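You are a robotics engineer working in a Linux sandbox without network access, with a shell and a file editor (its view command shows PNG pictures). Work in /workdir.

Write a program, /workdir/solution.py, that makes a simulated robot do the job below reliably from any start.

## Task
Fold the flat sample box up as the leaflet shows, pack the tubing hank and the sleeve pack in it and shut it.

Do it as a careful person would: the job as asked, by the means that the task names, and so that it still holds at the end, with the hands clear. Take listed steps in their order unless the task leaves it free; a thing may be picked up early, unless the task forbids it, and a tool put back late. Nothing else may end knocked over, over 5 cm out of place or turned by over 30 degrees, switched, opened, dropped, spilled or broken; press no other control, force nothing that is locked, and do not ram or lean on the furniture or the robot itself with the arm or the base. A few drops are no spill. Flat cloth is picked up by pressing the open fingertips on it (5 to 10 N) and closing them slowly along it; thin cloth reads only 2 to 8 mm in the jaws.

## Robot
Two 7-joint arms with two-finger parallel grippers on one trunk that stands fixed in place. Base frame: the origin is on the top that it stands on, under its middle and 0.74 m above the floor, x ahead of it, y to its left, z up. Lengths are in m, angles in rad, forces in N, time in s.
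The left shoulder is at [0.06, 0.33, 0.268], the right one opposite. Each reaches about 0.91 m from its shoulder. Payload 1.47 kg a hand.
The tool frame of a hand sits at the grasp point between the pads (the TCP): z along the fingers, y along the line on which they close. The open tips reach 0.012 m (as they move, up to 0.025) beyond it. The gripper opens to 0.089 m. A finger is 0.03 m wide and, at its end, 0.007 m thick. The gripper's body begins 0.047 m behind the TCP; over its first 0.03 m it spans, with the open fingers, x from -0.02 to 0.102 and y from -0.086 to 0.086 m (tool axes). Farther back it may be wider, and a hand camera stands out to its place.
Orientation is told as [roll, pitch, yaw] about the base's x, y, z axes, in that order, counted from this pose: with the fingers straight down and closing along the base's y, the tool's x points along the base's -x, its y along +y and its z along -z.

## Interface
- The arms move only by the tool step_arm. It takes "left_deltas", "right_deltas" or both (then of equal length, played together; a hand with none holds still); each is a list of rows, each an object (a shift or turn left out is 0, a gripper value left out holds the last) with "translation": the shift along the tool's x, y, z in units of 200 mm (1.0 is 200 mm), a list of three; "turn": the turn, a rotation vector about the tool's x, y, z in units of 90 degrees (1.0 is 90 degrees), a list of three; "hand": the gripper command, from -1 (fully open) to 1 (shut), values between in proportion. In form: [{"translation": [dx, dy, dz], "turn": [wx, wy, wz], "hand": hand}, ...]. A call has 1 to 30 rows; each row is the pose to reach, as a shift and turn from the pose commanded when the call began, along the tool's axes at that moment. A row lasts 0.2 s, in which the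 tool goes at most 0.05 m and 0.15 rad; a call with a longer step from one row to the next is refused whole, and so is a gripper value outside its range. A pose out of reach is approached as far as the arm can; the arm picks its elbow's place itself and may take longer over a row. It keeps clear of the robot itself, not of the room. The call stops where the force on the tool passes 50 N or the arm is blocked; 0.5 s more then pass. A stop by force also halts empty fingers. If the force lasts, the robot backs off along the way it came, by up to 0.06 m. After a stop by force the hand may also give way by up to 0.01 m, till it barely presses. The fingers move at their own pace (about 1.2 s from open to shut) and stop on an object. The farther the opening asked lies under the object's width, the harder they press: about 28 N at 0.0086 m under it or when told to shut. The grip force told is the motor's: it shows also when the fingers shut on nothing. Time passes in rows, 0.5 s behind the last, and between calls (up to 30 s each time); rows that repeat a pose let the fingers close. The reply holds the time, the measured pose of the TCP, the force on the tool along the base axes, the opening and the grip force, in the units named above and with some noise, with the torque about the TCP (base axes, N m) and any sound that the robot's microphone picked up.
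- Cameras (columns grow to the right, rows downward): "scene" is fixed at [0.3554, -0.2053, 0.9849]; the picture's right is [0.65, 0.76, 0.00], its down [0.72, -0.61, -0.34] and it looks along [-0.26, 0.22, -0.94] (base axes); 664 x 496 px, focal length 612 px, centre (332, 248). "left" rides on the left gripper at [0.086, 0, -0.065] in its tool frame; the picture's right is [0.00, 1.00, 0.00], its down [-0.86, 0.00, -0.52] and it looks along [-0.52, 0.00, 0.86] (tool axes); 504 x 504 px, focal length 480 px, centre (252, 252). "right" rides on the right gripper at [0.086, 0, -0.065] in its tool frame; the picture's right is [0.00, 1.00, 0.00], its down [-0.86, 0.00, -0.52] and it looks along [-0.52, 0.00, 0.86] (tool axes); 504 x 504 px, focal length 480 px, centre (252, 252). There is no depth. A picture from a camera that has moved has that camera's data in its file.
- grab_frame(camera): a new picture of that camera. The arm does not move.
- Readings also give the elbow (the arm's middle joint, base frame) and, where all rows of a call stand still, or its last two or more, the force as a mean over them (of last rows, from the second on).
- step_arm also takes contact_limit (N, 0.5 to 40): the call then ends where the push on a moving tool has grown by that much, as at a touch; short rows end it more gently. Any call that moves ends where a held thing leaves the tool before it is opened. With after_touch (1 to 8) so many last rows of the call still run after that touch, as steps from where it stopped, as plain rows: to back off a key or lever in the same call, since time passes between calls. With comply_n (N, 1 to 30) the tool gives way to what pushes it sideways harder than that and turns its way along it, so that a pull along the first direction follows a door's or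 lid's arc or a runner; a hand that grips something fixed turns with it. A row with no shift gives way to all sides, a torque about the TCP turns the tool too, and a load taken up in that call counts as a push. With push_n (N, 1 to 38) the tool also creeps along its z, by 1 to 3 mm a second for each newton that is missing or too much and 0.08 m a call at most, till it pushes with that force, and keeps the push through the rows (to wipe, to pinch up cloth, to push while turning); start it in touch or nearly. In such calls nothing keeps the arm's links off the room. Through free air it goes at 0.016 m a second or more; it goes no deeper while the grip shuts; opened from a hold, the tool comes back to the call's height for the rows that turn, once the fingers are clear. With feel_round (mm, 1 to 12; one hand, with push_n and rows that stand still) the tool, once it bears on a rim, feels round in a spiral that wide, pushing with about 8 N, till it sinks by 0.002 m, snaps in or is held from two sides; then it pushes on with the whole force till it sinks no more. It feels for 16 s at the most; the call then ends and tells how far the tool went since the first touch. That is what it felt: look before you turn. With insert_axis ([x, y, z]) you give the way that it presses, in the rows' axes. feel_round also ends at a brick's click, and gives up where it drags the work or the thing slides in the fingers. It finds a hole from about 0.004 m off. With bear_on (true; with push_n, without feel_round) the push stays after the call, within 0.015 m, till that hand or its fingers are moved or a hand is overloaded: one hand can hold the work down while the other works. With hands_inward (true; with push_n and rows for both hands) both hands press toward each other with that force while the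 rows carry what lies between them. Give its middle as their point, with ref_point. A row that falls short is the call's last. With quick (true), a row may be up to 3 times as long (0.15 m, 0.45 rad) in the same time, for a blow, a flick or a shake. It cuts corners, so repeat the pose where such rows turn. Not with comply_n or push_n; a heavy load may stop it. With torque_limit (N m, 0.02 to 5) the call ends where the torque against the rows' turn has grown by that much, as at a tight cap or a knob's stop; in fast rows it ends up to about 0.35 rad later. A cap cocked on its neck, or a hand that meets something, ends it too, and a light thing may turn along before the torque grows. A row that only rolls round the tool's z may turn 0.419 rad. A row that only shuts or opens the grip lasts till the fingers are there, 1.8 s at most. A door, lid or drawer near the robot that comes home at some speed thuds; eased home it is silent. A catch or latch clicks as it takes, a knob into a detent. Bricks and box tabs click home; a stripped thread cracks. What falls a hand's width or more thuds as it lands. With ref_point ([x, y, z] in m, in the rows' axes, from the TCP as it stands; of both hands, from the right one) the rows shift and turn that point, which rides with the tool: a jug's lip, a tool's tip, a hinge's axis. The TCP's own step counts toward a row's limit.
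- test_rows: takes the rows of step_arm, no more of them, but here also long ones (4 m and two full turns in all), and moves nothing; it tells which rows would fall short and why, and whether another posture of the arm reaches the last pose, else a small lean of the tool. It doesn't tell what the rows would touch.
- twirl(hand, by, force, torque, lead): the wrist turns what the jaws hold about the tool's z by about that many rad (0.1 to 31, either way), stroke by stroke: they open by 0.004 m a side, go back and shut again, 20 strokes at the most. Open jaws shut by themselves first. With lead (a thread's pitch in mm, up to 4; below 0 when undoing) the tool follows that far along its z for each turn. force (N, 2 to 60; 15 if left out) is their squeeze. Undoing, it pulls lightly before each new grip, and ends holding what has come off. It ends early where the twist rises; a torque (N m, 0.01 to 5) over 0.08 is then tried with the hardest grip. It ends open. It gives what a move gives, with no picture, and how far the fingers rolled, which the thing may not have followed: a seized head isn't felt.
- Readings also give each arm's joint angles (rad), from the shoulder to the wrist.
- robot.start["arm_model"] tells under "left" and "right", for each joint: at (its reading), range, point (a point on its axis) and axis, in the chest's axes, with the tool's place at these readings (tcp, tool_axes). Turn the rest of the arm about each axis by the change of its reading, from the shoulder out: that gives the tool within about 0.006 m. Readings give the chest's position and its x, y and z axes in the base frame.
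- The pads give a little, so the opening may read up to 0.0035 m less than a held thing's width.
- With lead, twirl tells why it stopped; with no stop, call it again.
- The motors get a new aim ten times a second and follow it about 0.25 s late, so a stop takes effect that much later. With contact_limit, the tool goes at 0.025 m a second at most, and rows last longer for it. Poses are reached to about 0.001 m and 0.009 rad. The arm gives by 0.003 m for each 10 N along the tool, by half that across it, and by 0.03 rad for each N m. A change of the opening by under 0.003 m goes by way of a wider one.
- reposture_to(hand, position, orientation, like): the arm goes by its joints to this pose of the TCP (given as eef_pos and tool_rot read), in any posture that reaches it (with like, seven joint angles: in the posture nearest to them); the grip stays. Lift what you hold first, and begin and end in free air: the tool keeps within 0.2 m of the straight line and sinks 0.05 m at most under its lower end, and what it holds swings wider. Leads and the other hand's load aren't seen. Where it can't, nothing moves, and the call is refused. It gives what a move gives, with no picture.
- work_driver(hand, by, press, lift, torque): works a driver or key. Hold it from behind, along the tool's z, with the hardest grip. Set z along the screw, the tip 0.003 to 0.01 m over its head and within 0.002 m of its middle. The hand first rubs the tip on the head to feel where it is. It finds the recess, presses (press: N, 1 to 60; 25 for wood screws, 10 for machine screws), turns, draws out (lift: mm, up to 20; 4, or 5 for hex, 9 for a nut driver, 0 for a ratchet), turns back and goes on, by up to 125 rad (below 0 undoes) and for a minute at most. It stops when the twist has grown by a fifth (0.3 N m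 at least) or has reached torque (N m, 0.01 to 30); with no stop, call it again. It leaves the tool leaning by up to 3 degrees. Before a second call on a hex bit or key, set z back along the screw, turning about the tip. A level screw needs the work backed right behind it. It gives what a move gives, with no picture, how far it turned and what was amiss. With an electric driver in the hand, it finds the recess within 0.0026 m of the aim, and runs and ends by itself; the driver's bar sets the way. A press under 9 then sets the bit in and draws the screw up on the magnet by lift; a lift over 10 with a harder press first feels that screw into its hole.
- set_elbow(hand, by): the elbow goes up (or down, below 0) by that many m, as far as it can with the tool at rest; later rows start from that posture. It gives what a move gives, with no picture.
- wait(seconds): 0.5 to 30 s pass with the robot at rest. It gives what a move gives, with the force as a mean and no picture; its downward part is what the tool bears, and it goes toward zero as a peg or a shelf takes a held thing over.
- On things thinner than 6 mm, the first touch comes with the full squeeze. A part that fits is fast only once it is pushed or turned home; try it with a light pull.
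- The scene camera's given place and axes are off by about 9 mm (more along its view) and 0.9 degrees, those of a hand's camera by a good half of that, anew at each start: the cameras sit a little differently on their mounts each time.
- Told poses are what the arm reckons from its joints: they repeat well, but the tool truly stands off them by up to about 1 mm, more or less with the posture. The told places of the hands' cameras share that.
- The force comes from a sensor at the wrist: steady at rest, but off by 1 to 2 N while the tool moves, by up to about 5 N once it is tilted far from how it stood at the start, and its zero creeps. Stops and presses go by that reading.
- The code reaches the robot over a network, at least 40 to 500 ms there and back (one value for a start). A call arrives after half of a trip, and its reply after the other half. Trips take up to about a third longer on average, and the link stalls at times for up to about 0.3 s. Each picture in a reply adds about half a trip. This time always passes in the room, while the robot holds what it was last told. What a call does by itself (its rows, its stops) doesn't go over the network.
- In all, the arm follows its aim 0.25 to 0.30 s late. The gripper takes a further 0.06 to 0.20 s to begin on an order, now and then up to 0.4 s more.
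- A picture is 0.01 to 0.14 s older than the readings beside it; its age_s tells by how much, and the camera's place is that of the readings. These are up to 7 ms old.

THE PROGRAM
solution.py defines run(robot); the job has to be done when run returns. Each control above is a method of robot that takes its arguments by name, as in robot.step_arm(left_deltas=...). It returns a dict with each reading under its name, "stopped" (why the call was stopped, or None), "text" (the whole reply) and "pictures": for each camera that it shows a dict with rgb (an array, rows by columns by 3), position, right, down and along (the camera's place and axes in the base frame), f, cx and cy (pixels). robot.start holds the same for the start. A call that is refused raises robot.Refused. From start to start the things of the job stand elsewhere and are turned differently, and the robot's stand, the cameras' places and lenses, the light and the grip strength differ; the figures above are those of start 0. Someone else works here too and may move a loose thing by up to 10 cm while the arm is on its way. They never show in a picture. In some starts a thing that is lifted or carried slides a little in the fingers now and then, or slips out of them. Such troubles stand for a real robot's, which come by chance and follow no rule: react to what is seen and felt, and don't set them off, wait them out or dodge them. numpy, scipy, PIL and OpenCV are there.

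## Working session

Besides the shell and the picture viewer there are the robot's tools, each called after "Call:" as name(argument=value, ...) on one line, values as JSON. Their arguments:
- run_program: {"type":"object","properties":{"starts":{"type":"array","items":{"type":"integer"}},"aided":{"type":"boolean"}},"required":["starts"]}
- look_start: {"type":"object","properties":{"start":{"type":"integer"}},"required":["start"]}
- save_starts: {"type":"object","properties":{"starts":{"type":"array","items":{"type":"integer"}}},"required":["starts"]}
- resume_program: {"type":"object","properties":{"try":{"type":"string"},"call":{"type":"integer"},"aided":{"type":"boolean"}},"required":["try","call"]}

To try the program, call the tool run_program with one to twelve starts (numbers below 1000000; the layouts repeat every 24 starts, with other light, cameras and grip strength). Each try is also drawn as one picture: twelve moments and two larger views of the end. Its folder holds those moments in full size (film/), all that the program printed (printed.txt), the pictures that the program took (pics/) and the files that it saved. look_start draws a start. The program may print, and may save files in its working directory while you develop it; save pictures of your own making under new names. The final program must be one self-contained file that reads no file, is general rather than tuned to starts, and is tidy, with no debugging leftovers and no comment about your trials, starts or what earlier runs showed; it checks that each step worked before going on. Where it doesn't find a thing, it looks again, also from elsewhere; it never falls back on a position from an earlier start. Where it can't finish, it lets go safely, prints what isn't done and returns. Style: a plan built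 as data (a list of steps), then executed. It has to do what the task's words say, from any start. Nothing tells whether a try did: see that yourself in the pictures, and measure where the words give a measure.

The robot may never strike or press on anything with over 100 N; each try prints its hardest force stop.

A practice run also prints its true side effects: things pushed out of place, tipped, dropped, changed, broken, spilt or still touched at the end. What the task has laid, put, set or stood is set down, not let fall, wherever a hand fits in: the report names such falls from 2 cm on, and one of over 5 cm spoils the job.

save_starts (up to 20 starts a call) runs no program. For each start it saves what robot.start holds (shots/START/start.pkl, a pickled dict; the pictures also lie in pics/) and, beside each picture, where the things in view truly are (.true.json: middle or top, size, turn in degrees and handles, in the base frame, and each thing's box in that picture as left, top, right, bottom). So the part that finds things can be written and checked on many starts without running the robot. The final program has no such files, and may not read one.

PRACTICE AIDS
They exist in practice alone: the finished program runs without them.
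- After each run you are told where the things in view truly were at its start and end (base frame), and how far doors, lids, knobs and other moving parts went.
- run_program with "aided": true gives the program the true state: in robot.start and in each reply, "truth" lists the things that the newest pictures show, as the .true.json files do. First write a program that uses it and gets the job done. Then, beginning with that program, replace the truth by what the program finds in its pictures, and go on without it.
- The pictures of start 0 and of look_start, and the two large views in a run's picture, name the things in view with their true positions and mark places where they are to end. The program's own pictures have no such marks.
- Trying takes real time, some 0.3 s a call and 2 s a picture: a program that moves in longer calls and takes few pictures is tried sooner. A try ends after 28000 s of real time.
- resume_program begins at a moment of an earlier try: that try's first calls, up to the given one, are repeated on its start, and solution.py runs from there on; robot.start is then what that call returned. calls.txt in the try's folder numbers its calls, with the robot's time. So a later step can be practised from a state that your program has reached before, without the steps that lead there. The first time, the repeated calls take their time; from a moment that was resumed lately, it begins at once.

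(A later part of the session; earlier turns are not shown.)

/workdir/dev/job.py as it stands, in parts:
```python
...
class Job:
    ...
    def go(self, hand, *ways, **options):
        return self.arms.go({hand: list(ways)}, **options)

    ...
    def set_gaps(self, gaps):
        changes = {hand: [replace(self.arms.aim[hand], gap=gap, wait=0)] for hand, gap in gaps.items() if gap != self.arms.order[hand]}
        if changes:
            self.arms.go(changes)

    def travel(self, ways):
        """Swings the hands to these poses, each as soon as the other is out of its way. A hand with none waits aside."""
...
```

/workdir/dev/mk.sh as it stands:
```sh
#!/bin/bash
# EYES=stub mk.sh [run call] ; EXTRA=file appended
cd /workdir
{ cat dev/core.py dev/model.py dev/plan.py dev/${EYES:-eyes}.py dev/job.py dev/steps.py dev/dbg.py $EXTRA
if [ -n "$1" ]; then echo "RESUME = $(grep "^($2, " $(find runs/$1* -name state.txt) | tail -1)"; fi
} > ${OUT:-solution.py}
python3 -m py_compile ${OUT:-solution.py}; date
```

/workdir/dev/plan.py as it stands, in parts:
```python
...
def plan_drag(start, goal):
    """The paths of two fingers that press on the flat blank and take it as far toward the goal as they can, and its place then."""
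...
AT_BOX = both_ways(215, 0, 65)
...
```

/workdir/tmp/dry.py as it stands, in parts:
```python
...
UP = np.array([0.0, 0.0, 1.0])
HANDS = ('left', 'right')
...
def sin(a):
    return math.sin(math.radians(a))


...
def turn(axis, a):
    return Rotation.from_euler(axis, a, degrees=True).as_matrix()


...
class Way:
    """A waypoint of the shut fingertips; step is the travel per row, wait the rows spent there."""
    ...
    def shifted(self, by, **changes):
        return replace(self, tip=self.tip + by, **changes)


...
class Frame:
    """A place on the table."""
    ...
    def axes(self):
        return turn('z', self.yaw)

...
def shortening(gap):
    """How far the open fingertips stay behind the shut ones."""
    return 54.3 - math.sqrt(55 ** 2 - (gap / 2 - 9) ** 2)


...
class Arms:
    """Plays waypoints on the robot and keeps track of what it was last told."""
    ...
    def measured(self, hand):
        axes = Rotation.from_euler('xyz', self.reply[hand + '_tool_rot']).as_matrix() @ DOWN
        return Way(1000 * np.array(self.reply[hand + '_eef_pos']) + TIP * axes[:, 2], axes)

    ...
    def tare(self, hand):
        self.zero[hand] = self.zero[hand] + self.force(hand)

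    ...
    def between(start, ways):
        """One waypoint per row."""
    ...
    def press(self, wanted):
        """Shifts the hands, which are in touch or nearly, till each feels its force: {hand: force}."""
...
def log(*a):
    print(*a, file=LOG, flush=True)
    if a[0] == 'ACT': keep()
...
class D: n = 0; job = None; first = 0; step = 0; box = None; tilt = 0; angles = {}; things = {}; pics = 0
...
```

```bash
cd /workdir && sh() { echo "== $1"; awk -v a=$2 -v b=$3 '{n=substr($1,2)+0} n>=a&&n<=b' runs/$1/log.txt | sed 's/the force on the tool passed.*//' | cut -c1-150; }; sh 074_start12 348 358; sh 074_start12 371 375;  grep -n "SEE" runs/072_start15/log.txt | sed -n '12,22p' | cut -c1-150; grep -h "SEE.*RW" runs/072_*/log.txt | grep -o "RW=[0-9]*" | uniq | tr '\n' ' '
```

```text
== 074_start12
#348 662s | l [-25.2 171.4 9. ] e[-1.3 -9.2 10.6] F[-7.9 -0.1 33.2] g0.0
#349 664s | r [130.1 172.3 3.1] e[-0.5 0.3 0.6] F[0.6 -1. 0.3] g0.0
#350 666s | r [125.7 172.7 -3.7] e[-0.9 0.7 0.3] F[0.1 -0.2 -0.2] g0.0
#351 668s | r [123.4 172.7 -3.4] e[1.8 0.7 0.6] F[3.8 1.1 -1.5] g0.0
#352 670s | r [123.3 172.5 -3.2] e[10.1 -1.1 3.6] F[12.5 -1.9 2. ] g0.0
#353 672s | r [123.3 172.3 -3.1] e[12.1 -1.1 3.7] F[16.5 0.2 -0.1] g0.0
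#354 676s | r [104.2 173.8 19.7] e[4.1 0.4 3.2] F[5.5 -0.5 3.1] g0.0
#355 677s | l [-25.1 171.5 9.2] e[-0.6 -4.5 5.5] F[-3.5 0.1 16.9] g0.0
#356 679s | r [130.2 172.4 5.1] e[-0.4 0.4 0.1] F[-0. -0.2 -0.2] g0.0
#357 686s | r [69.6 172.5 11.3] e[0.3 0.5 2.5] F[2.8 -1.3 2.9] g0.0
#358 688s | r [123.2 171.8 70.5] e[-0.4 -0.2 0.5] F[-0. -0.2 -0. ] g0.0
== 074_start12
#371 711s | r [34.2 -7.6 8. ] e[0.2 0.4 2.7] F[-2.4 -2.9 10.9] g0.0
#372 713s | r [34.1 -7.6 7.9] e[3.1 4.4 8. ] F[0.4 -0.5 22.6] g0.0
#373 714s | l [39.6 224.6 9.1] e[0.6 0.1 0.1] F[0.1 0.4 0.4] g36.8
#374 717s | l [39.5 221.8 9.6] e[0.5 1.3 0.6] F[2. 3. 0.4] g3.2
#375 723s | l [39.4 214.1 52.1] e[0.4 1.7 0.2] F[-0.9 4.7 1.3] g3.2
139:#140 SEE BW=0 FW=89 IW=98 LBE=90 LFE=90 LID=0 LS=88 RBE=89 RFE=90 RS=88 RW=0 WT=81 box=([0.0, 0.0, 2.0], 1, 0)
176:#177 SEE BW=0 FLAP=67 IW=98 LBE=89 LID=0 LS=88 LW=88 RBE=89 RFE=90 RS=88 RW=0 WT=81 box=([-1.0, -1.0, 2.0], -1, 0)
195:#196 SEE BW=0 FLAP=67 IW=98 LBE=89 LFE=90 LID=0 LS=88 LW=88 RBE=89 RS=88 RW=86 WT=81 box=([-1.0, -1.0, 2.0], -1, 0)
207:#208 SEE BW=34 FLAP=86 FW=89 IW=98 LFE=90 LID=10 LS=88 RBE=89 RFE=90 RS=88 RW=86 WT=81 box=([0.0, 1.0, 2.0], 0, 0)
211:#212 SEE BW=12 FLAP=67 FW=89 IW=98 LBE=89 LFE=90 LS=88 RBE=89 RFE=90 RS=88 RW=86 WT=81 box=([0.0, 1.0, 1.0], 0, 0)
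214:#215 SEE BW=87 FLAP=67 FW=89 IW=98 LFE=90 LID=10 LS=88 RBE=89 RFE=90 RS=88 RW=86 WT=81 box=([0.0, 1.0, 2.0], 0, 0)
217:#218 SEE BW=38 FLAP=67 FW=89 IW=98 LFE=90 LID=1 LS=88 RBE=89 RFE=90 RS=88 RW=86 WT=81 box=([0.0, 1.0, 2.0], 0, 0)
243:#244 SEE BW=38 FLAP=67 FW=89 IW=98 LBE=89 LID=1 LS=88 LW=88 RBE=89 RS=88 RW=86 WT=81 box=([0.0, 0.0, 2.0], 0, 0)
255:#256 SEE BW=91 FW=89 IW=98 LBE=90 LID=66 LS=88 LW=88 RBE=90 RS=88 RW=86 WT=81 box=([-1.0, -1.0, 2.0], 1, 0)
258:#259 SEE BW=84 FW=89 IW=98 LBE=89 LID=71 LS=88 LW=87 RBE=89 RS=88 RW=86 WT=81 box=([-1.0, -1.0, 1.0], 1, 0)
261:#262 SEE BW=90 FW=89 IW=98 LBE=89 LID=72 LS=88 LW=87 RBE=89 RS=88 RW=88 WT=81 box=([-2.0, -1.0, 1.0], 0, 0)
RW=0 RW=86 RW=88 RW=87 RW=0 RW=88 RW=0 
```

```bash
cd /workdir && sh() { echo "== $1"; awk -v a=$2 -v b=$3 '{n=substr($1,2)+0} n>=a&&n<=b' runs/$1/log.txt | sed 's/the force on the tool passed.*//' | cut -c1-200; }; sh 074_start17 417 419; sh 074_start5 337 340; sh 074_start7 360 365; sh 074_start12 467 468; tail -2 runs/074_start18/log.txt | cut -c1-400; sh 072_start15 205 211; sh 072_start15 254 270
```

```text
== 074_start17
#417 788s | l [38.8 224.3 9. ] e[-0.2 -0.2 0. ] F[-0.2 0.2 0.3] g36.3
#418 790s | l [38.1 221.5 9. ] e[-0.9 1. 0. ] F[-0.3 2.7 0.6] g3.0
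#419 797s | l [38.8 213.6 52.1] e[-0.2 1.3 0.2] F[1. 4.6 1.4] g3.0
== 074_start5
#337 726s | l [39.2 223.9 9.1] e[0.2 -0.6 0.1] F[1.6 1.9 0. ] g36.0
#338 728s | l [38.9 221.8 9.3] e[-0.1 1.3 0.3] F[3. 5.6 0.5] g3.2
#339 735s | l [38.9 213.9 52.1] e[-0.1 1.5 0.3] F[1.9 7.1 1. ] g3.2
#340 737s | l [38.7 214.7 53.2] e[-0.3 -0.6 0.6] F[1.1 2.5 -0.5] g36.0
== 074_start7
#360 672s | l [40.1 224.4 9.5] e[1.1 -0.1 0.5] F[0.2 0.5 0. ] g36.5
#361 674s | l [39.5 221.8 9.4] e[0.5 1.3 0.4] F[-0.3 5.2 4.5] g2.7
#362 681s | l [39.6 214.1 52.1] e[0.6 1.7 0.2] F[0. 4.7 1.4] g3.2
#363 682s | l [39.9 214.9 52.3] e[0.9 -0.4 -0.3] F[0.1 0.9 0.4] g36.0
#364 686s | l [54.3 241.4 93. ] e[0.3 -0.1 -0.3] F[0.2 -0.1 -0.1] g0.0
#365 688s | l [55.9 240.4 26. ] e[1.9 137.2 -100.9] F[0.1 0.7 -0.1] g0.0 stopped in row 4 (right hand): 
== 074_start12
#467 902s | l [9.4 -36.4 188.4] e[0.8 0.1 -12.7] F[0.2 -0.4 -0.4] g88.8 | r [92.5 -30.2 163.6] e[-0.9 -0.4 -37.5] F[0.1 0.2 -0.3] g0.0 left hand out of reach, approached as far as the arm can: row 6 (
#490 966s | l [10.9 -36.7 187.3] e[0.4 1.2 -13.8] F[-0.4 -0.1 0.2] g88.9 | r [93.1 -30.7 164.5] e[-0.3 -0.9 -36.6] F[-0.2 -0.1 -0.3] g0.0 left hand out of reach, approached as far as the arm can: row 6 (row 6: the arm would meet the other arm; short by 0.014 m and 0.0 rad)
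NOTE STOPPED shut the lid a move fell short: out of reach
== 072_start15
#205 444s | l [25.5 224.9 9.4] e[0.5 0.4 0.4] F[-0. 0.6 0.5] g35.9
#206 446s | l [25.1 221.5 9.5] e[0.1 1. 0.5] F[0.3 4.5 3.7] g3.2
#207 451s | l [24.7 176.4 112.9] e[-0.3 -0.7 -0.5] F[1.4 -2.6 -3.3] g3.2
#208 SEE BW=34 FLAP=86 FW=89 IW=98 LFE=90 LID=10 LS=88 RBE=89 RFE=90 RS=88 RW=86 WT=81 box=([0.0, 1.0, 2.0], 0, 0)
#209 453s | l [25.2 213.8 52.3] e[0.2 1.5 0.5] F[0.6 3.8 1.9] g3.2
#210 455s | l [25.1 215.1 52.7] e[0.1 -0.2 -0. ] F[0.1 0.3 0.7] g35.9
#211 458s | l [40.1 242.2 93.5] e[0.1 0.7 0.2] F[0.1 0.3 1. ] g0.0
== 072_start15
#254 545s | l [9.4 -49.3 90.6] e[-0.6 -0. 0.6] F[-0.1 0.5 1.7] g76.4
#255 548s | l [9.2 -36.5 54.1] e[-0.8 -0. 0. ] F[-0.8 0.5 1.3] g76.4
#256 SEE BW=91 FW=89 IW=98 LBE=90 LID=66 LS=88 LW=88 RBE=90 RS=88 RW=86 WT=81 box=([-1.0, -1.0, 2.0], 1, 0)
#257 550s | l [9.3 -24.2 51.6] e[-0.7 -0.4 1.5] F[0.3 -1.2 4. ] g77.1
#258 552s | l [9.1 -12.9 48.6] e[-0.9 0.3 0.9] F[-0.3 -0.1 4.8] g78.8
#259 SEE BW=84 FW=89 IW=98 LBE=89 LID=71 LS=88 LW=87 RBE=89 RS=88 RW=86 WT=81 box=([-1.0, -1.0, 1.0], 1, 0)
#260 554s | l [9.2 -12.6 43.2] e[-0.8 0.3 1.2] F[0.2 0.3 4.3] g79.2
#261 555s | l [9.2 -14.2 40.6] e[-0.8 -0. 1.5] F[-0.2 -0.5 3.3] g78.5
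#262 SEE BW=90 FW=89 IW=98 LBE=89 LID=72 LS=88 LW=87 RBE=89 RS=88 RW=88 WT=81 box=([-2.0, -1.0, 1.0], 0, 0)
#263 557s | l [9.1 -23.2 40.2] e[-0.9 12.9 -0.5] F[-0.1 -0.1 2.7] g76.8 stopped in row 6 (left hand): the held thing left the tool; the commanded pose is now the measured one
#264 558s | r [91.7 -30.1 34.2] e[5.3 2.4 9.3] F[2.4 -1.9 25.8] g0.0
#265 560s | l [10.2 -35.9 40.4] e[0.2 0.2 -0.3] F[0.2 0.9 1. ] g76.4
#266 SEE BW=88 FW=89 IW=98 LBE=90 LID=88 LS=88 LW=87 RBE=90 RS=88 RW=87 WT=81 box=([-2.0, -1.0, 2.0], 0, 0)
#267 561s | r [91.6 -30.4 54.8] e[-0. -0.3 -0.2] F[0.3 -0.2 0.5] g0.0
#268 562s | r [149.8 -49.7 89.1] e[-0.2 0.3 -0.9] F[-0.5 -0.9 0.2] g0.0
#269 566s | l [10.3 -68.8 34.4] e[0.3 0.6 -0.3] F[0.3 0.5 3.3] g76.4
#270 SEE BW=88 FW=89 IW=98 LBE=90 LID=93 LS=89 LW=87 RBE=90 RS=89 RW=87 WT=81 box=([-2.0, -18.0, 2.0], -1, 0)
```

```bash
cd /workdir && ls runs/074_start12 | head; sed -n '74,76p;108,109p' runs/074_start12/calls.txt | cut -c1-300; grep -l "passed its limit" runs/0[4-7]*/log.txt | while read f; do echo $f; grep -B1 "passed its limit" $f | sed 's/the force on the tool passed.*//' | cut -c1-170; done | head -50
```

```text
calls.txt
film
film.png
log.txt
pics
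printed.txt
solution.py
state.txt
views.txt
74 111.6 s step_arm
75 113.6 s step_arm
76 115.4 s step_arm
108 167.6 s step_arm
109 169.9 s step_arm
runs/042_start3/log.txt
#33 78s | l [118. 20.9 32.6] e[4. 2.4 1. ] F[11.1 3.1 9.1] g0.0
#34 84s | l [68.1 19.7 20.3] e[1.6 -0.3 10.8] F[25.4 12.2 42.2] g0.0 stopped in row 28 (left hand): 
runs/043_start3/log.txt
#49 SEE BW=0 FW=0 IW=40 LBE=1 LFE=0 LID=0 LS=0 LW=0 RBE=-44 RFE=-44 RS=96 WT=1 box=([0.0, -1.0, 1.0], 0, 0)
#50 108s | l [82.5 91.6 6. ] e[25.6 43.5 -1. ] F[-0.3 0. 0.6] g0.0 stopped in row 21 (right hand): 
runs/045_start10/log.txt
#40 100s | l [59.8 85.6 65.7] e[-0.9 0.3 0.7] F[0.2 -0. -0.3] g0.0
#41 105s | l [68.8 -92.4 7.7] e[17. -46.9 2.2] F[0.1 -0.1 -0.2] g0.0 stopped in row 19 (right hand): 
runs/045_start3/log.txt
#50 124s | r [-144.1 20.5 2.4] e[0. 0.5 -0.1] F[-0.2 0.2 0.1] g0.0
#51 126s | r [-139.5 20.5 1.4] e[-8.7 0.5 3.4] F[-0.5 0.9 2. ] g0.0 stopped in row 7 (right hand): 
runs/066_start15/log.txt
#31 70s | r [-25.8 20.2 9.2] e[-0.3 -2. 4.3] F[-5.1 -0.6 16.5] g0.0 q[159 -23 -104 147 142 -7 -4]
#32 75s | l [80.4 20. 29. ] e[8.8 0. 8.8] F[1.1 0. 0.3] g0.0 stopped in row 26 (right hand): 
runs/067_start15/log.txt
#35 74s | r [-25.1 19.5 9.6] e[0.8 -3.2 6.4] F[-4.8 0.5 17. ] g0.0
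#36 79s | l [81.3 19.7 28.8] e[9.7 -0.3 8.6] F[1.2 -0.2 0.2] g0.0 stopped in row 26 (right hand): 
runs/067_start2/log.txt
#220 SEE BW=92 FLAP=95 FW=90 IW=89 LBE=109 LFE=90 LID=74 LW=89 RBE=109 RS=89 RW=86 WT=90 box=([0.0, 0.0, 1.0], 0, 0)
#221 467s | l [-1.9 -5.1 63.1] e[-1.9 5.1 27.3] F[-1.5 1.9 6.2] g0.0 stopped in row 3 (left hand): 
runs/067_start3/log.txt
#109 264s | r [-9.8 -61.4 2.9] e[0.2 -0.4 -0.6] F[2.6 -0.6 0.6] g38.7
#110 266s | r [-11.7 -57.8 32.5] e[-1.7 3.2 -27.5] F[-1. -1.5 -1.1] g42.0 stopped in row 5 (left hand): 
runs/067_start9/log.txt
#112 244s | r [-9.2 -59.1 3.3] e[0.8 1.9 -0.2] F[-0.5 0.6 1.1] g36.0
#113 246s | r [-9.3 -57.8 42.5] e[0.7 3.2 -17.5] F[0.1 -1. -1. ] g40.4 stopped in row 5 (left hand): 
runs/071_start2/log.txt
#229 SEE BW=91 FLAP=62 FW=89 IW=96 LBE=90 LFE=89 LID=62 LW=88 RFE=89 RS=88 RW=86 WT=82 box=([0.0, 0.0, 1.0], 0, 0)
#230 478s | l [-1.3 -0.3 74.5] e[-1.3 7.2 20. ] F[-2.8 3.9 9.6] g0.0 stopped in row 3 (left hand): 
runs/071_start3/log.txt
#223 SEE BW=91 FLAP=77 FW=90 IW=97 LBE=96 LFE=91 LID=46 LW=78 RFE=91 RS=88 RW=80 WT=82 box=([0.0, 0.0, 4.0], 0, 2)
#224 509s | l [-1.4 5.3 97.7] e[-1.4 4.8 22.5] F[-1.6 3.3 4.8] g0.0 stopped in row 6 (left hand): 
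runs/072_start0/log.txt
#186 404s | l [-26.3 171.3 9.4] e[-0.3 -0.7 2.1] F[-1.7 4.4 12.6] g0.0
#187 406s | l [-26.3 171. 9.4] e[-0.8 -8.1 9.5] F[-1.8 2.9 7.5] g0.0 stopped in row 5 (left hand): 
NOTE CRASH Failed('a move fell short: stopped in row 5 (left hand): 
runs/072_start14/log.txt
#183 397s | l [-26.2 171.1 9.3] e[-0.2 -0.9 2. ] F[-2. 5.5 14.4] g0.0
#184 398s | l [-26.4 170.6 9.5] e[-0.8 -8.8 9.3] F[-1.9 2.1 7. ] g0.0 stopped in row 5 (left hand): 
NOTE CRASH Failed('a move fell short: stopped in row 5 (left hand): 
runs/072_start6/log.txt
#185 396s | l [-25.9 171.3 9.9] e[0.1 -0.7 2.6] F[0.1 3.5 11.9] g0.0
#186 397s | l [-26. 170.9 9.9] e[-1. -7.8 10. ] F[-2.2 2.3 7.4] g0.0 stopped in row 4 (left hand): 
NOTE CRASH Failed('a move fell short: stopped in row 4 (left hand): 
runs/072_start7/log.txt
#185 401s | l [-26.7 171. 9.1] e[-0.7 -1. 1.9] F[-2.9 5.6 18.3] g0.0
#186 403s | l [-26.8 170.9 9.3] e[-1.2 -7.8 7.8] F[-11.8 10.1 50. ] g0.0 stopped in row 5 (left hand): 
NOTE CRASH Failed('a move fell short: stopped in row 5 (left hand): 
runs/073_start15/log.txt
```

```bash
cd /workdir && cat > dev/y1.py <<'E'
VAR = {94: 'base', 64: 'push', 74: 'lean', 75: 'open', 103: 'slow', 109: 'light'}
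def _run(robot):
    j = Job(robot); a = j.arms; j.box = D.box; v = VAR[round(j.box.yaw)]; log('NOTE', v)
    j.travel(AT_BOX); gap = 26 if v == 'open' else 0; j.set_gaps(dict.fromkeys(HANDS, gap)); bad = []; got = []
    goals = [Frame(248, 0, 90), Frame(190, -55, 80), Frame(240, -10, 100), Frame(200, -60, 95)]
    for k in range(20):
        paths, end = plan_drag(j.box, goals[k % 4]); b0 = j.box
        if v == 'lean': paths = {h: [Way(w.tip + 15.5 * sin(8) * UP - 15 * w.axes[:, 0] * [1, 1, 0] * -1, w.axes @ turn('y', -8)) for w in p] for h, p in paths.items()}
        if v == 'open': paths = {h: [w.shifted(-shortening(gap) * UP) for w in p] for h, p in paths.items()}
        if v == 'slow': paths = {h: Arms.between(p[0], [replace(w, step=np.linalg.norm(p[1].tip - p[0].tip) / 1.8) for w in p]) for h, p in paths.items()}
        a.go({h: [p[0].shifted(60 * UP), p[0].shifted(4 * UP, step=20, wait=2)] for h, p in paths.items()})
        for h in HANDS: a.tare(h)
        try:
            if v == 'push':
                a.go({h: [p[0].shifted(0 * UP, step=2, wait=1)] for h, p in paths.items()})
                a.go({h: [p[0]] * 6 + p for h, p in paths.items()}, push_n=6)
            else:
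                a.go({h: [p[0].shifted(-UP, step=2, wait=1)] for h, p in paths.items()})
                a.press(dict.fromkeys(HANDS, (4 if v == 'light' else 7) * UP))
                a.go({h: [w.shifted(a.aim[h].tip - p[0].tip) for w in p] for h, p in paths.items()})
        except Failed as e: bad.append((k, str(e)[25:52]))
        a.aim = {h: replace(a.measured(h), axes=a.aim[h].axes) if v == 'push' else a.aim[h] for h in HANDS}
        a.go({h: [Way(a.measured(h).tip + UP, a.aim[h].axes, step=4), Way(a.measured(h).tip + 90 * UP, a.aim[h].axes)] for h in HANDS})
        robot.grab_frame(camera='left'); j.box = D.box
        got.append(round(100 - 100 * math.hypot(j.box.x - end.x, j.box.y - end.y) / math.hypot(b0.x - end.x, b0.y - end.y)))
    log('RESULT', v, bad, got)
E
EYES=stub EXTRA=dev/y1.py bash dev/mk.sh
```

```text
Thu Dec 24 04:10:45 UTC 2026
```

Call:
run_program(starts=[3,2,8,16,9,23], aided=true)

```text
start 3: the program ran to its end; ended at 294 s after 142 calls; force stops 2, the hardest at 50 N; side effects: none; picture: runs/075_start3/film.png
truly, at the start (base frame, m): flat sample box middle [0.197, -0.048, 0.002], turned 94.0 degrees; tubing hank middle [0.203, -0.279, 0.009], turned -18.0 degrees; flat sample box inside top [0.195, -0.048, 0.003], turned 94.0 degrees; sleeve pack middle [0.032, 0.187, 0.013], turned 43.0 degrees; flat sample box right front ear middle [0.276, 0.058, 0.002], turned to -0.0 degrees (shut 90.0, open 0.0); flat sample box inner wall middle [0.326, -0.04, 0.002], turned to 0.0 degrees (shut 90.0, open 0.0); flat sample box wall top middle [0.304, -0.041, 0.002], turned to -0.0 degrees (shut 90.0, open 0.0); flat sample box front wall middle [0.281, -0.043, 0.002], turned to -0.0 degrees (shut 90.0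, open 0.0); flat sample box right side middle [0.191, 0.053, 0.002], turned to 0.0 degrees (shut 90.0, open 0.0); flat sample box left front ear middle [0.288, -0.144, 0.002], turned to -0.0 degrees (shut 90.0, open 0.0); flat sample box right back ear middle [0.108, 0.047, 0.002], turned to 0.0 degrees (shut 90.0, open 0.0); flat sample box left side middle [0.203, -0.149, 0.002], turned to 0.0 degrees (shut 90.0, open 0.0); flat sample box back wall middle [0.113, -0.053, 0.002], turned to -0.0 degrees (shut 90.0, open 0.0); flat sample box left back ear middle [0.121, -0.154, 0.002], turned to 0.0 degrees (shut 90.0, open 0.0)
truly, at the end (base frame, m): flat sample box middle [0.205, -0.054, 0.002], turned 96.0 degrees; tubing hank middle [0.203, -0.279, 0.009], turned -18.0 degrees; flat sample box inside top [0.203, -0.054, 0.003], turned 96.0 degrees; sleeve pack middle [0.032, 0.187, 0.013], turned 43.0 degrees; flat sample box left side middle [0.215, -0.154, 0.002], turned to -0.0 degrees (shut 90.0, open 0.0); flat sample box right side middle [0.194, 0.047, 0.002], turned to -0.0 degrees (shut 90.0, open 0.0); flat sample box right back ear middle [0.111, 0.038, 0.002], turned to 0.3 degrees (shut 90.0, open 0.0); flat sample box left back ear middle [0.133, -0.163, 0.002], turned to 1.2 degrees (shut 90.0, open 0.0); flat sample box left front ear middle [0.3, -0.145, 0.002], turned to 0.3 degrees (shut 90.0, open 0.0); flat sample box back wall middle [0.121, -0.062, 0.002], turned to 0.0 degrees (shut 90.0, open 0.0); flat sample box right front ear middle [0.278, 0.056, 0.002], turned to 0.4 degrees (shut 90.0, open 0.0); flat sample box right lid wing middle [0.031, 0.02, 0.002], turned to 0.0 degrees (shut 90.0, open 0.0); flat sample box front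 wall middle [0.288, -0.045, 0.002], turned to 0.1 degrees (shut 90.0, open 0.0); flat sample box wall top middle [0.311, -0.042, 0.002], turned to -0.1 degrees (shut 90.0, open 0.0); flat sample box lid middle [0.043, -0.071, 0.002], turned to -0.0 degrees (shut 90.0, open 0.0); flat sample box left lid wing middle [0.051, -0.162, 0.002], turned to 0.0 degrees (shut 90.0, open 0.0)
truly, parts that move: flat sample box right front ear turns from 90 (shut) to 0 (open) degrees: -0 at the start, -0 to 0.5 on the way, 0.4 at the end; flat sample box inner wall turns from 90 (shut) to 0 (open) degrees: 0 at the start, 0 to 0 on the way, -0 at the end; flat sample box wall top turns from 90 (shut) to 0 (open) degrees: -0 at the start, -0.1 to -0 on the way, -0.1 at the end; flat sample box front wall turns from 90 (shut) to 0 (open) degrees: -0 at the start, -0 to 0.2 on the way, 0.1 at the end; flat sample box right side turns from 90 (shut) to 0 (open) degrees: 0 at the start, -0.1 to 0 on the way, -0 at the end; flat sample box left front ear turns from 90 (shut) to 0 (open) degrees: -0 at the start, -0 to 0.3 on the way, 0.3 at the end; flat sample box right back ear turns from 90 (shut) to 0 (open) degrees: 0 at the start, -0.1 to 0.7 on the way, 0.3 at the end; flat sample box left side turns from 90 (shut) to 0 (open) degrees: 0 at the start, -0.1 to 0 on the way, -0 at the end

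start 2: the program ran to its end; ended at 220 s after 103 calls; force stops 2, the hardest at 50 N; side effects: none; picture: runs/075_start2/film.png
truly, at the start (base frame, m): flat sample box middle [0.204, -0.06, 0.002], turned 64.0 degrees; tubing hank middle [0.226, -0.322, 0.009], turned 129.0 degrees; flat sample box inside top [0.203, -0.06, 0.003], turned 64.0 degrees; sleeve pack middle [0.001, 0.148, 0.013], turned 129.0 degrees; flat sample box inner wall middle [0.321, -0.117, 0.002], turned to 0.0 degrees (shut 90.0, open 0.0); flat sample box wall top middle [0.3, -0.107, 0.002], turned to -0.0 degrees (shut 90.0, open 0.0); flat sample box front wall middle [0.28, -0.097, 0.002], turned to -0.0 degrees (shut 90.0, open 0.0); flat sample box right side middle [0.249, 0.031, 0.002], turned to 0.0 degrees (shut 90.0, open 0.0); flat sample box right back ear middle [0.174, 0.067, 0.002], turned to 0.0 degrees (shut 90.0, open 0.0); flat sample box left front ear middle [0.237, -0.188, 0.002], turned to -0.0 degrees (shut 90.0, open 0.0)
truly, at the end (base frame, m): flat sample box middle [0.205, -0.055, 0.002], turned 94.0 degrees; tubing hank middle [0.226, -0.322, 0.009], turned 129.0 degrees; flat sample box inside top [0.203, -0.055, 0.003], turned 94.0 degrees; sleeve pack middle [0.001, 0.148, 0.013], turned 129.0 degrees; flat sample box right side middle [0.198, 0.046, 0.002], turned to -0.0 degrees (shut 90.0, open 0.0); flat sample box left side middle [0.212, -0.156, 0.002], turned to 0.0 degrees (shut 90.0, open 0.0); flat sample box left front ear middle [0.297, -0.149, 0.002], turned to 0.3 degrees (shut 90.0, open 0.0); flat sample box right back ear middle [0.115, 0.04, 0.002], turned to 0.3 degrees (shut 90.0, open 0.0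); flat sample box right front ear middle [0.283, 0.052, 0.002], turned to 0.3 degrees (shut 90.0, open 0.0); flat sample box left back ear middle [0.13, -0.161, 0.002], turned to 1.1 degrees (shut 90.0, open 0.0); flat sample box front wall middle [0.289, -0.049, 0.002], turned to 0.1 degrees (shut 90.0, open 0.0); flat sample box back wall middle [0.122, -0.061, 0.002], turned to 0.0 degrees (shut 90.0, open 0.0); flat sample box wall top middle [0.312, -0.047, 0.002], turned to -0.0 degrees (shut 90.0, open 0.0); flat sample box inner wall middle [0.334, -0.046, 0.002], turned to -0.0 degrees (shut 90.0, open 0.0); flat sample box lid middle [0.043, -0.066, 0.002], turned to -0.0 degrees (shut 90.0, open 0.0); flat sample box left lid wing middle [0.047, -0.158, 0.002], turned to 0.1 degrees (shut 90.0, open 0.0)
truly, parts that move: flat sample box inner wall turns from 90 (shut) to 0 (open) degrees: 0 at the start, 0 to 0 on the way, -0 at the end; flat sample box wall top turns from 90 (shut) to 0 (open) degrees: -0 at the start, -0 to -0 on the way, -0 at the end; flat sample box front wall turns from 90 (shut) to 0 (open) degrees: -0 at the start, -0 to 0.2 on the way, 0.1 at the end; flat sample box right side turns from 90 (shut) to 0 (open) degrees: 0 at the start, 0 to 0 on the way, -0 at the end; flat sample box right back ear turns from 90 (shut) to 0 (open) degrees: 0 at the start, 0 to 0.6 on the way, 0.3 at the end; flat sample box left front ear turns from 90 (shut) to 0 (open) degrees: -0 at the start, -0 to 0.3 on the way, 0.3 at the end; flat sample box right lid wing turns from 90 (shut) to 0 (open) degrees: 0 at the start, 0 to 0 on the way, 0 at the end; flat sample box back wall turns from 90 (shut) to 0 (open) degrees: -0 at the start, -0 to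 -0 on the way, 0 at the end

start 8: the program ran to its end; ended at 292 s after 146 calls; force stops 0; side effects: none; picture: runs/075_start8/film.png
truly, at the start (base frame, m): flat sample box middle [0.216, -0.059, 0.002], turned 74.0 degrees; tubing hank middle [0.186, -0.371, 0.009], turned 162.0 degrees; flat sample box inside top [0.214, -0.059, 0.003], turned 74.0 degrees; sleeve pack middle [0.223, 0.15, 0.013], turned -159.0 degrees; flat sample box right front ear middle [0.325, 0.014, 0.002], turned to -0.0 degrees (shut 90.0, open 0.0); flat sample box inner wall middle [0.34, -0.095, 0.002], turned to 0.0 degrees (shut 90.0, open 0.0); flat sample box wall top middle [0.318, -0.089, 0.002], turned to -0.0 degrees (shut 90.0, open 0.0); flat sample box front wall middle [0.296, -0.082, 0.002], turned to -0.0 degrees (shut 90.0, open 0.0); flat sample box right side middle [0.244, 0.038, 0.002], turned to 0.0 degrees (shut 90.0, open 0.0); flat sample box left front ear middle [0.27, -0.18, 0.002], turned to -0.0 degrees (shut 90.0, open 0.0); flat sample box right back ear middle [0.164, 0.061, 0.002], turned to 0.0 degrees (shut 90.0, open 0.0); flat sample box left side middle [0.188, -0.156, 0.002], turned to 0.0 degrees (shut 90.0, open 0.0); flat sample box back wall middle [0.135, -0.036, 0.002], turned to -0.0 degrees (shut 90.0, open 0.0)
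truly, at the end (base frame, m): flat sample box middle [0.204, -0.056, 0.002], turned 94.0 degrees; flat sample box inside top [0.202, -0.056, 0.003], turned 94.0 degrees; sleeve pack middle [0.223, 0.15, 0.013], turned -159.0 degrees; flat sample box right side middle [0.196, 0.045, 0.002], turned to -0.0 degrees (shut 90.0, open 0.0); flat sample box left front ear middle [0.296, -0.15, 0.002], turned to 0.0 degrees (shut 90.0, open 0.0); flat sample box left side middle [0.212, -0.157, 0.002], turned to -0.0 degrees (shut 90.0, open 0.0); flat sample box right back ear middle [0.114, 0.038, 0.002], turned to 0.6 degrees (shut 90.0, open 0.0); flat sample box right front ear middle [0.281, 0.051, 0.002], turned to 0.8 degrees (shut 90.0, open 0.0); flat sample box front wall middle [0.288, -0.05, 0.002], turned to 0.1 degrees (shut 90.0, open 0.0); flat sample box back wall middle [0.12, -0.062, 0.002], turned to -0.0 degrees (shut 90.0, open 0.0); flat sample box wall top middle [0.31, -0.048, 0.002], turned to -0.0 degrees (shut 90.0, open 0.0); flat sample box inner wall middle [0.333, -0.046, 0.002], turned to -0.0 degrees (shut 90.0, open 0.0); flat sample box left back ear middle [0.129, -0.163, 0.002], turned to 0.9 degrees (shut 90.0, open 0.0); flat sample box right lid wing middle [0.033, 0.023, 0.002], turned to 0.0 degrees (shut 90.0, open 0.0); flat sample box lid middle [0.042, -0.068, 0.002], turned to -0.0 degrees (shut 90.0, open 0.0); flat sample box left lid wing middle [0.047, -0.159, 0.002], turned to 0.1 degrees (shut 90.0, open 0.0)
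truly, parts that move: flat sample box right front ear turns from 90 (shut) to 0 (open) degrees: -0 at the start, -0 to 0.9 on the way, 0.8 at the end; flat sample box inner wall turns from 90 (shut) to 0 (open) degrees: 0 at the start, 0 to 0 on the way, -0 at the end; flat sample box wall top turns from 90 (shut) to 0 (open) degrees: -0 at the start, -0 to -0 on the way, -0 at the end; flat sample box front wall turns from 90 (shut) to 0 (open) degrees: -0 at the start, -0 to 0.2 on the way, 0.1 at the end; flat sample box right side turns from 90 (shut) to 0 (open) degrees: 0 at the start, -0.1 to 0 on the way, -0 at the end; flat sample box left front ear turns from 90 (shut) to 0 (open) degrees: -0 at the start, -0 to 0.5 on the way, 0 at the end; flat sample box right back ear turns from 90 (shut) to 0 (open) degrees: 0 at the start, 0 to 0.6 on the way, 0.6 at the end; flat sample box left side turns from 90 (shut) to 0 (open) degrees: 0 at the start, -0.1 to 0 on the way, -0 at the end

start 16: the program ran to its end; ended at 276 s after 143 calls; force stops 0; side effects: none; picture: runs/075_start16/film.png
truly, at the start (base frame, m): flat sample box middle [0.22, -0.092, 0.002], turned 75.0 degrees; tubing hank middle [0.225, -0.339, 0.009], turned 159.0 degrees; flat sample box inside top [0.219, -0.091, 0.003], turned 75.0 degrees; sleeve pack middle [0.143, 0.097, 0.013], turned 112.0 degrees; flat sample box right front ear middle [0.328, -0.016, 0.002], turned to -0.0 degrees (shut 90.0, open 0.0); flat sample box inner wall middle [0.345, -0.125, 0.002], turned to 0.0 degrees (shut 90.0, open 0.0); flat sample box wall top middle [0.323, -0.119, 0.002], turned to -0.0 degrees (shut 90.0, open 0.0); flat sample box front wall middle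 [0.301, -0.113, 0.002], turned to -0.0 degrees (shut 90.0, open 0.0); flat sample box right side middle [0.246, 0.006, 0.002], turned to 0.0 degrees (shut 90.0, open 0.0); flat sample box left front ear middle [0.277, -0.211, 0.002], turned to -0.0 degrees (shut 90.0, open 0.0); flat sample box right back ear middle [0.166, 0.027, 0.002], turned to 0.0 degrees (shut 90.0, open 0.0); flat sample box left side middle [0.195, -0.19, 0.002], turned to 0.0 degrees (shut 90.0, open 0.0); flat sample box back wall middle [0.139, -0.071, 0.002], turned to -0.0 degrees (shut 90.0, open 0.0); flat sample box left back ear middle [0.114, -0.168, 0.002], turned to 0.0 degrees (shut 90.0, open 0.0); flat sample box right lid wing middle [0.084, 0.038, 0.002], turned to 0.0 degrees (shut 90.0, open 0.0); flat sample box lid middle [0.063, -0.051, 0.002], turned to -0.0 degrees (shut 90.0, open 0.0)
truly, at the end (base frame, m): flat sample box middle [0.202, -0.051, 0.002], turned 95.0 degrees; tubing hank middle [0.225, -0.339, 0.009], turned 159.0 degrees; flat sample box inside top [0.2, -0.051, 0.003], turned 95.0 degrees; sleeve pack middle [0.119, 0.146, 0.013], turned 130.0 degrees; flat sample box left side middle [0.211, -0.151, 0.002], turned to 0.0 degrees (shut 90.0, open 0.0); flat sample box right side middle [0.193, 0.05, 0.002], turned to -0.0 degrees (shut 90.0, open 0.0); flat sample box right back ear middle [0.11, 0.042, 0.002], turned to 0.2 degrees (shut 90.0, open 0.0); flat sample box left back ear middle [0.129, -0.159, 0.002], turned to 0.8 degrees (shut 90.0, open 0.0); flat sample box left front ear middle [0.296, -0.143, 0.002], turned to 0.8 degrees (shut 90.0, open 0.0); flat sample box back wall middle [0.119, -0.058, 0.002], turned to 0.0 degrees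 (shut 90.0, open 0.0); flat sample box right front ear middle [0.277, 0.058, 0.002], turned to 0.4 degrees (shut 90.0, open 0.0); flat sample box right lid wing middle [0.03, 0.025, 0.002], turned to 0.1 degrees (shut 90.0, open 0.0); flat sample box front wall middle [0.285, -0.043, 0.002], turned to 0.0 degrees (shut 90.0, open 0.0); flat sample box wall top middle [0.308, -0.041, 0.002], turned to -0.0 degrees (shut 90.0, open 0.0); flat sample box lid middle [0.04, -0.066, 0.002], turned to -0.0 degrees (shut 90.0, open 0.0); flat sample box left lid wing middle [0.047, -0.157, 0.002], turned to 0.1 degrees (shut 90.0, open 0.0)
truly, parts that move: flat sample box right front ear turns from 90 (shut) to 0 (open) degrees: -0 at the start, -0 to 0.4 on the way, 0.4 at the end; flat sample box inner wall turns from 90 (shut) to 0 (open) degrees: 0 at the start, 0 to 0 on the way, -0 at the end; flat sample box wall top turns from 90 (shut) to 0 (open) degrees: -0 at the start, -0 to -0 on the way, -0 at the end; flat sample box front wall turns from 90 (shut) to 0 (open) degrees: -0 at the start, -0 to 0.1 on the way, 0 at the end; flat sample box right side turns from 90 (shut) to 0 (open) degrees: 0 at the start, -0.6 to 0 on the way, -0 at the end; flat sample box left front ear turns from 90 (shut) to 0 (open) degrees: -0 at the start, -0 to 0.9 on the way, 0.8 at the end; flat sample box right back ear turns from 90 (shut) to 0 (open) degrees: 0 at the start, 0 to 0.3 on the way, 0.2 at the end; flat sample box left side turns from 90 (shut) to 0 (open) degrees: 0 at the start, -0.1 to 0.1 on the way, 0 at the end

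start 9: the program ran to its end; ended at 351 s after 156 calls; force stops 1, the hardest at 50 N; side effects: none; picture: runs/075_start9/film.png
truly, at the start (base frame, m): flat sample box middle [0.197, -0.016, 0.002], turned 103.0 degrees; tubing hank middle [0.152, -0.256, 0.009], turned 91.0 degrees; flat sample box inside top [0.195, -0.016, 0.003], turned 103.0 degrees; sleeve pack middle [0.151, 0.253, 0.013], turned -135.0 degrees; flat sample box left front ear middle [0.303, -0.094, 0.002], turned to -0.0 degrees (shut 90.0, open 0.0); flat sample box right front ear middle [0.256, 0.102, 0.002], turned to -0.0 degrees (shut 90.0, open 0.0); flat sample box inner wall middle [0.323, 0.015, 0.002], turned to 0.0 degrees (shut 90.0, open 0.0); flat sample box wall top middle [0.301, 0.009, 0.002], turned to -0.0 degrees (shut 90.0, open 0.0); flat sample box front wall middle [0.278, 0.004, 0.002], turned to -0.0 degrees (shut 90.0, open 0.0); flat sample box left side middle [0.221, -0.114, 0.002], turned to 0.0 degrees (shut 90.0, open 0.0); flat sample box right side middle [0.173, 0.083, 0.002], turned to 0.0 degrees (shut 90.0, open 0.0); flat sample box left back ear middle [0.14, -0.133, 0.002], turned to 0.0 degrees (shut 90.0, open 0.0); yellow probe sleeve middle [0.252, 0.449, 0.007], turned -90.0 degrees; flat sample box back wall middle [0.116, -0.035, 0.002], turned to -0.0 degrees (shut 90.0, open 0.0); flat sample box right back ear middle [0.093, 0.063, 0.002], turned to 0.0 degrees (shut 90.0, open 0.0)
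truly, at the end (base frame, m): flat sample box middle [0.203, -0.056, 0.002], turned 96.0 degrees; tubing hank middle [0.152, -0.256, 0.009], turned 91.0 degrees; flat sample box inside top [0.201, -0.056, 0.003], turned 96.0 degrees; sleeve pack middle [0.151, 0.253, 0.013], turned -135.0 degrees; flat sample box left side middle [0.213, -0.157, 0.002], turned to -0.0 degrees (shut 90.0, open 0.0); flat sample box right side middle [0.192, 0.044, 0.002], turned to -0.0 degrees (shut 90.0, open 0.0); flat sample box right back ear middle [0.11, 0.036, 0.002], turned to 0.4 degrees (shut 90.0, open 0.0); flat sample box left back ear middle [0.13, -0.165, 0.002], turned to 0.9 degrees (shut 90.0, open 0.0); flat sample box left front ear middle [0.297, -0.148, 0.002], turned to 0.3 degrees (shut 90.0, open 0.0); flat sample box back wall middle [0.119, -0.065, 0.002], turned to 0.0 degrees (shut 90.0, open 0.0); flat sample box right front ear middle [0.277, 0.053, 0.002], turned to 0.3 degrees (shut 90.0, open 0.0); flat sample box right lid wing middle [0.029, 0.018, 0.002], turned to 0.0 degrees (shut 90.0, open 0.0); flat sample box front wall middle [0.286, -0.048, 0.002], turned to 0.1 degrees (shut 90.0, open 0.0); flat sample box wall top middle [0.309, -0.046, 0.002], turned to -0.0 degrees (shut 90.0, open 0.0); flat sample box lid middle [0.041, -0.073, 0.002], turned to -0.0 degrees (shut 90.0, open 0.0); flat sample box left lid wing middle [0.048, -0.164, 0.002], turned to 0.0 degrees (shut 90.0, open 0.0)
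truly, parts that move: flat sample box left front ear turns from 90 (shut) to 0 (open) degrees: -0 at the start, -0 to 0.3 on the way, 0.3 at the end; flat sample box right front ear turns from 90 (shut) to 0 (open) degrees: -0 at the start, -0 to 0.3 on the way, 0.3 at the end; flat sample box inner wall turns from 90 (shut) to 0 (open) degrees: 0 at the start, 0 to 0 on the way, -0 at the end; flat sample box wall top turns from 90 (shut) to 0 (open) degrees: -0 at the start, -0 to -0 on the way, -0 at the end; flat sample box front wall turns from 90 (shut) to 0 (open) degrees: -0 at the start, -0 to 0.1 on the way, 0.1 at the end; flat sample box left side turns from 90 (shut) to 0 (open) degrees: 0 at the start, -0.1 to 0 on the way, -0 at the end; flat sample box right side turns from 90 (shut) to 0 (open) degrees: 0 at the start, 0 to 0 on the way, -0 at the end; flat sample box left back ear turns from 90 (shut) to 0 (open) degrees: 0 at the start, 0 to 0.9 on the way, 0.9 at the end

start 23: the program ran to its end; ended at 229 s after 118 calls; force stops 0; side effects: none; picture: runs/075_start23/film.png
truly, at the start (base frame, m): flat sample box middle [0.197, -0.023, 0.002], turned 109.0 degrees; tubing hank middle [0.205, -0.285, 0.009], turned -137.0 degrees; flat sample box inside top [0.195, -0.024, 0.003], turned 109.0 degrees; sleeve pack middle [0.238, 0.175, 0.013], turned 49.0 degrees; flat sample box inner wall middle [0.319, 0.018, 0.002], turned to 0.0 degrees (shut 90.0, open 0.0); flat sample box wall top middle [0.298, 0.011, 0.002], turned to -0.0 degrees (shut 90.0, open 0.0); flat sample box right front ear middle [0.245, 0.099, 0.002], turned to -0.0 degrees (shut 90.0, open 0.0); flat sample box front wall middle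 [0.276, 0.003, 0.002], turned to -0.0 degrees (shut 90.0, open 0.0); flat sample box left front ear middle [0.309, -0.092, 0.002], turned to -0.0 degrees (shut 90.0, open 0.0); flat sample box left side middle [0.229, -0.119, 0.002], turned to 0.0 degrees (shut 90.0, open 0.0); flat sample box right side middle [0.164, 0.073, 0.002], turned to 0.0 degrees (shut 90.0, open 0.0); flat sample box left back ear middle [0.15, -0.145, 0.002], turned to 0.0 degrees (shut 90.0, open 0.0)
truly, at the end (base frame, m): flat sample box middle [0.206, -0.053, 0.002], turned 95.0 degrees; tubing hank middle [0.205, -0.285, 0.009], turned -137.0 degrees; flat sample box inside top [0.205, -0.053, 0.003], turned 95.0 degrees; sleeve pack middle [0.238, 0.175, 0.013], turned 49.0 degrees; flat sample box right side middle [0.198, 0.048, 0.002], turned to -0.0 degrees (shut 90.0, open 0.0); flat sample box left side middle [0.215, -0.154, 0.002], turned to -0.0 degrees (shut 90.0, open 0.0); flat sample box left front ear middle [0.299, -0.147, 0.002], turned to 0.2 degrees (shut 90.0, open 0.0); flat sample box right back ear middle [0.116, 0.041, 0.002], turned to 0.2 degrees (shut 90.0, open 0.0); flat sample box right front ear middle [0.283, 0.054, 0.002], turned to 0.3 degrees (shut 90.0, open 0.0); flat sample box left back ear middle [0.132, -0.16, 0.002], turned to 0.6 degrees (shut 90.0, open 0.0); flat sample box front wall middle [0.29, -0.046, 0.002], turned to 0.1 degrees (shut 90.0, open 0.0); flat sample box back wall middle [0.123, -0.06, 0.002], turned to 0.0 degrees (shut 90.0, open 0.0); flat sample box wall top middle [0.313, -0.045, 0.002], turned to -0.0 degrees (shut 90.0, open 0.0); flat sample box inner wall middle [0.335, -0.043, 0.002], turned to -0.0 degrees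 (shut 90.0, open 0.0); flat sample box lid middle [0.045, -0.066, 0.002], turned to -0.0 degrees (shut 90.0, open 0.0); flat sample box left lid wing middle [0.05, -0.157, 0.002], turned to 0.0 degrees (shut 90.0, open 0.0)
truly, parts that move: flat sample box inner wall turns from 90 (shut) to 0 (open) degrees: 0 at the start, 0 to 0 on the way, -0 at the end; flat sample box wall top turns from 90 (shut) to 0 (open) degrees: -0 at the start, -0 to -0 on the way, -0 at the end; flat sample box right front ear turns from 90 (shut) to 0 (open) degrees: -0 at the start, -0 to 0.4 on the way, 0.3 at the end; flat sample box front wall turns from 90 (shut) to 0 (open) degrees: -0 at the start, -0 to 0.1 on the way, 0.1 at the end; flat sample box left front ear turns from 90 (shut) to 0 (open) degrees: -0 at the start, -0 to 0.2 on the way, 0.2 at the end; flat sample box left side turns from 90 (shut) to 0 (open) degrees: 0 at the start, 0 to 0.1 on the way, -0 at the end; flat sample box right side turns from 90 (shut) to 0 (open) degrees: 0 at the start, -0.1 to 0 on the way, -0 at the end; flat sample box left back ear turns from 90 (shut) to 0 (open) degrees: 0 at the start, 0 to 0.6 on the way, 0.6 at the end
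```

```bash
cd /workdir && grep -h "RESULT\|CRASH" runs/075_*/log.txt | cut -c1-500
```

```text
RESULT open [] [77, 87, 92, 83, 82, 84, 93, 83, 83, 90, 92, 84, 82, 85, 92, 83, 81, 84, 91, 84]
RESULT push [(4, 'd in row 17 (right hand): t'), (16, 'd in row 14 (right hand): t')] [84, 80, 66, 78, 37, 82, 68, 81, 77, 86, 58, 79, 82, 85, 57, 80, 21, 74, 73, 85]
RESULT light [] [76, 78, 46, 84, 68, 80, 64, 78, 50, 71, 56, 77, 67, 80, 53, 83, 70, 78, 61, 79]
RESULT base [(12, 'd in row 19 (right hand): t'), (16, 'd in row 17 (right hand): t')] [89, 87, 88, 87, 86, 89, 91, 89, 89, 88, 90, 89, 71, 86, 88, 85, 62, 86, 89, 86]
RESULT lean [] [90, 85, 89, 86, 85, 90, 86, 90, 86, 92, 95, 90, 89, 90, 91, 88, 84, 90, 86, 90]
RESULT slow [(16, 'd in row 17 (right hand): t')] [90, 90, 92, 94, 93, 90, 93, 88, 92, 91, 91, 91, 92, 90, 87, 94, 30, 61, 94, 92]
```

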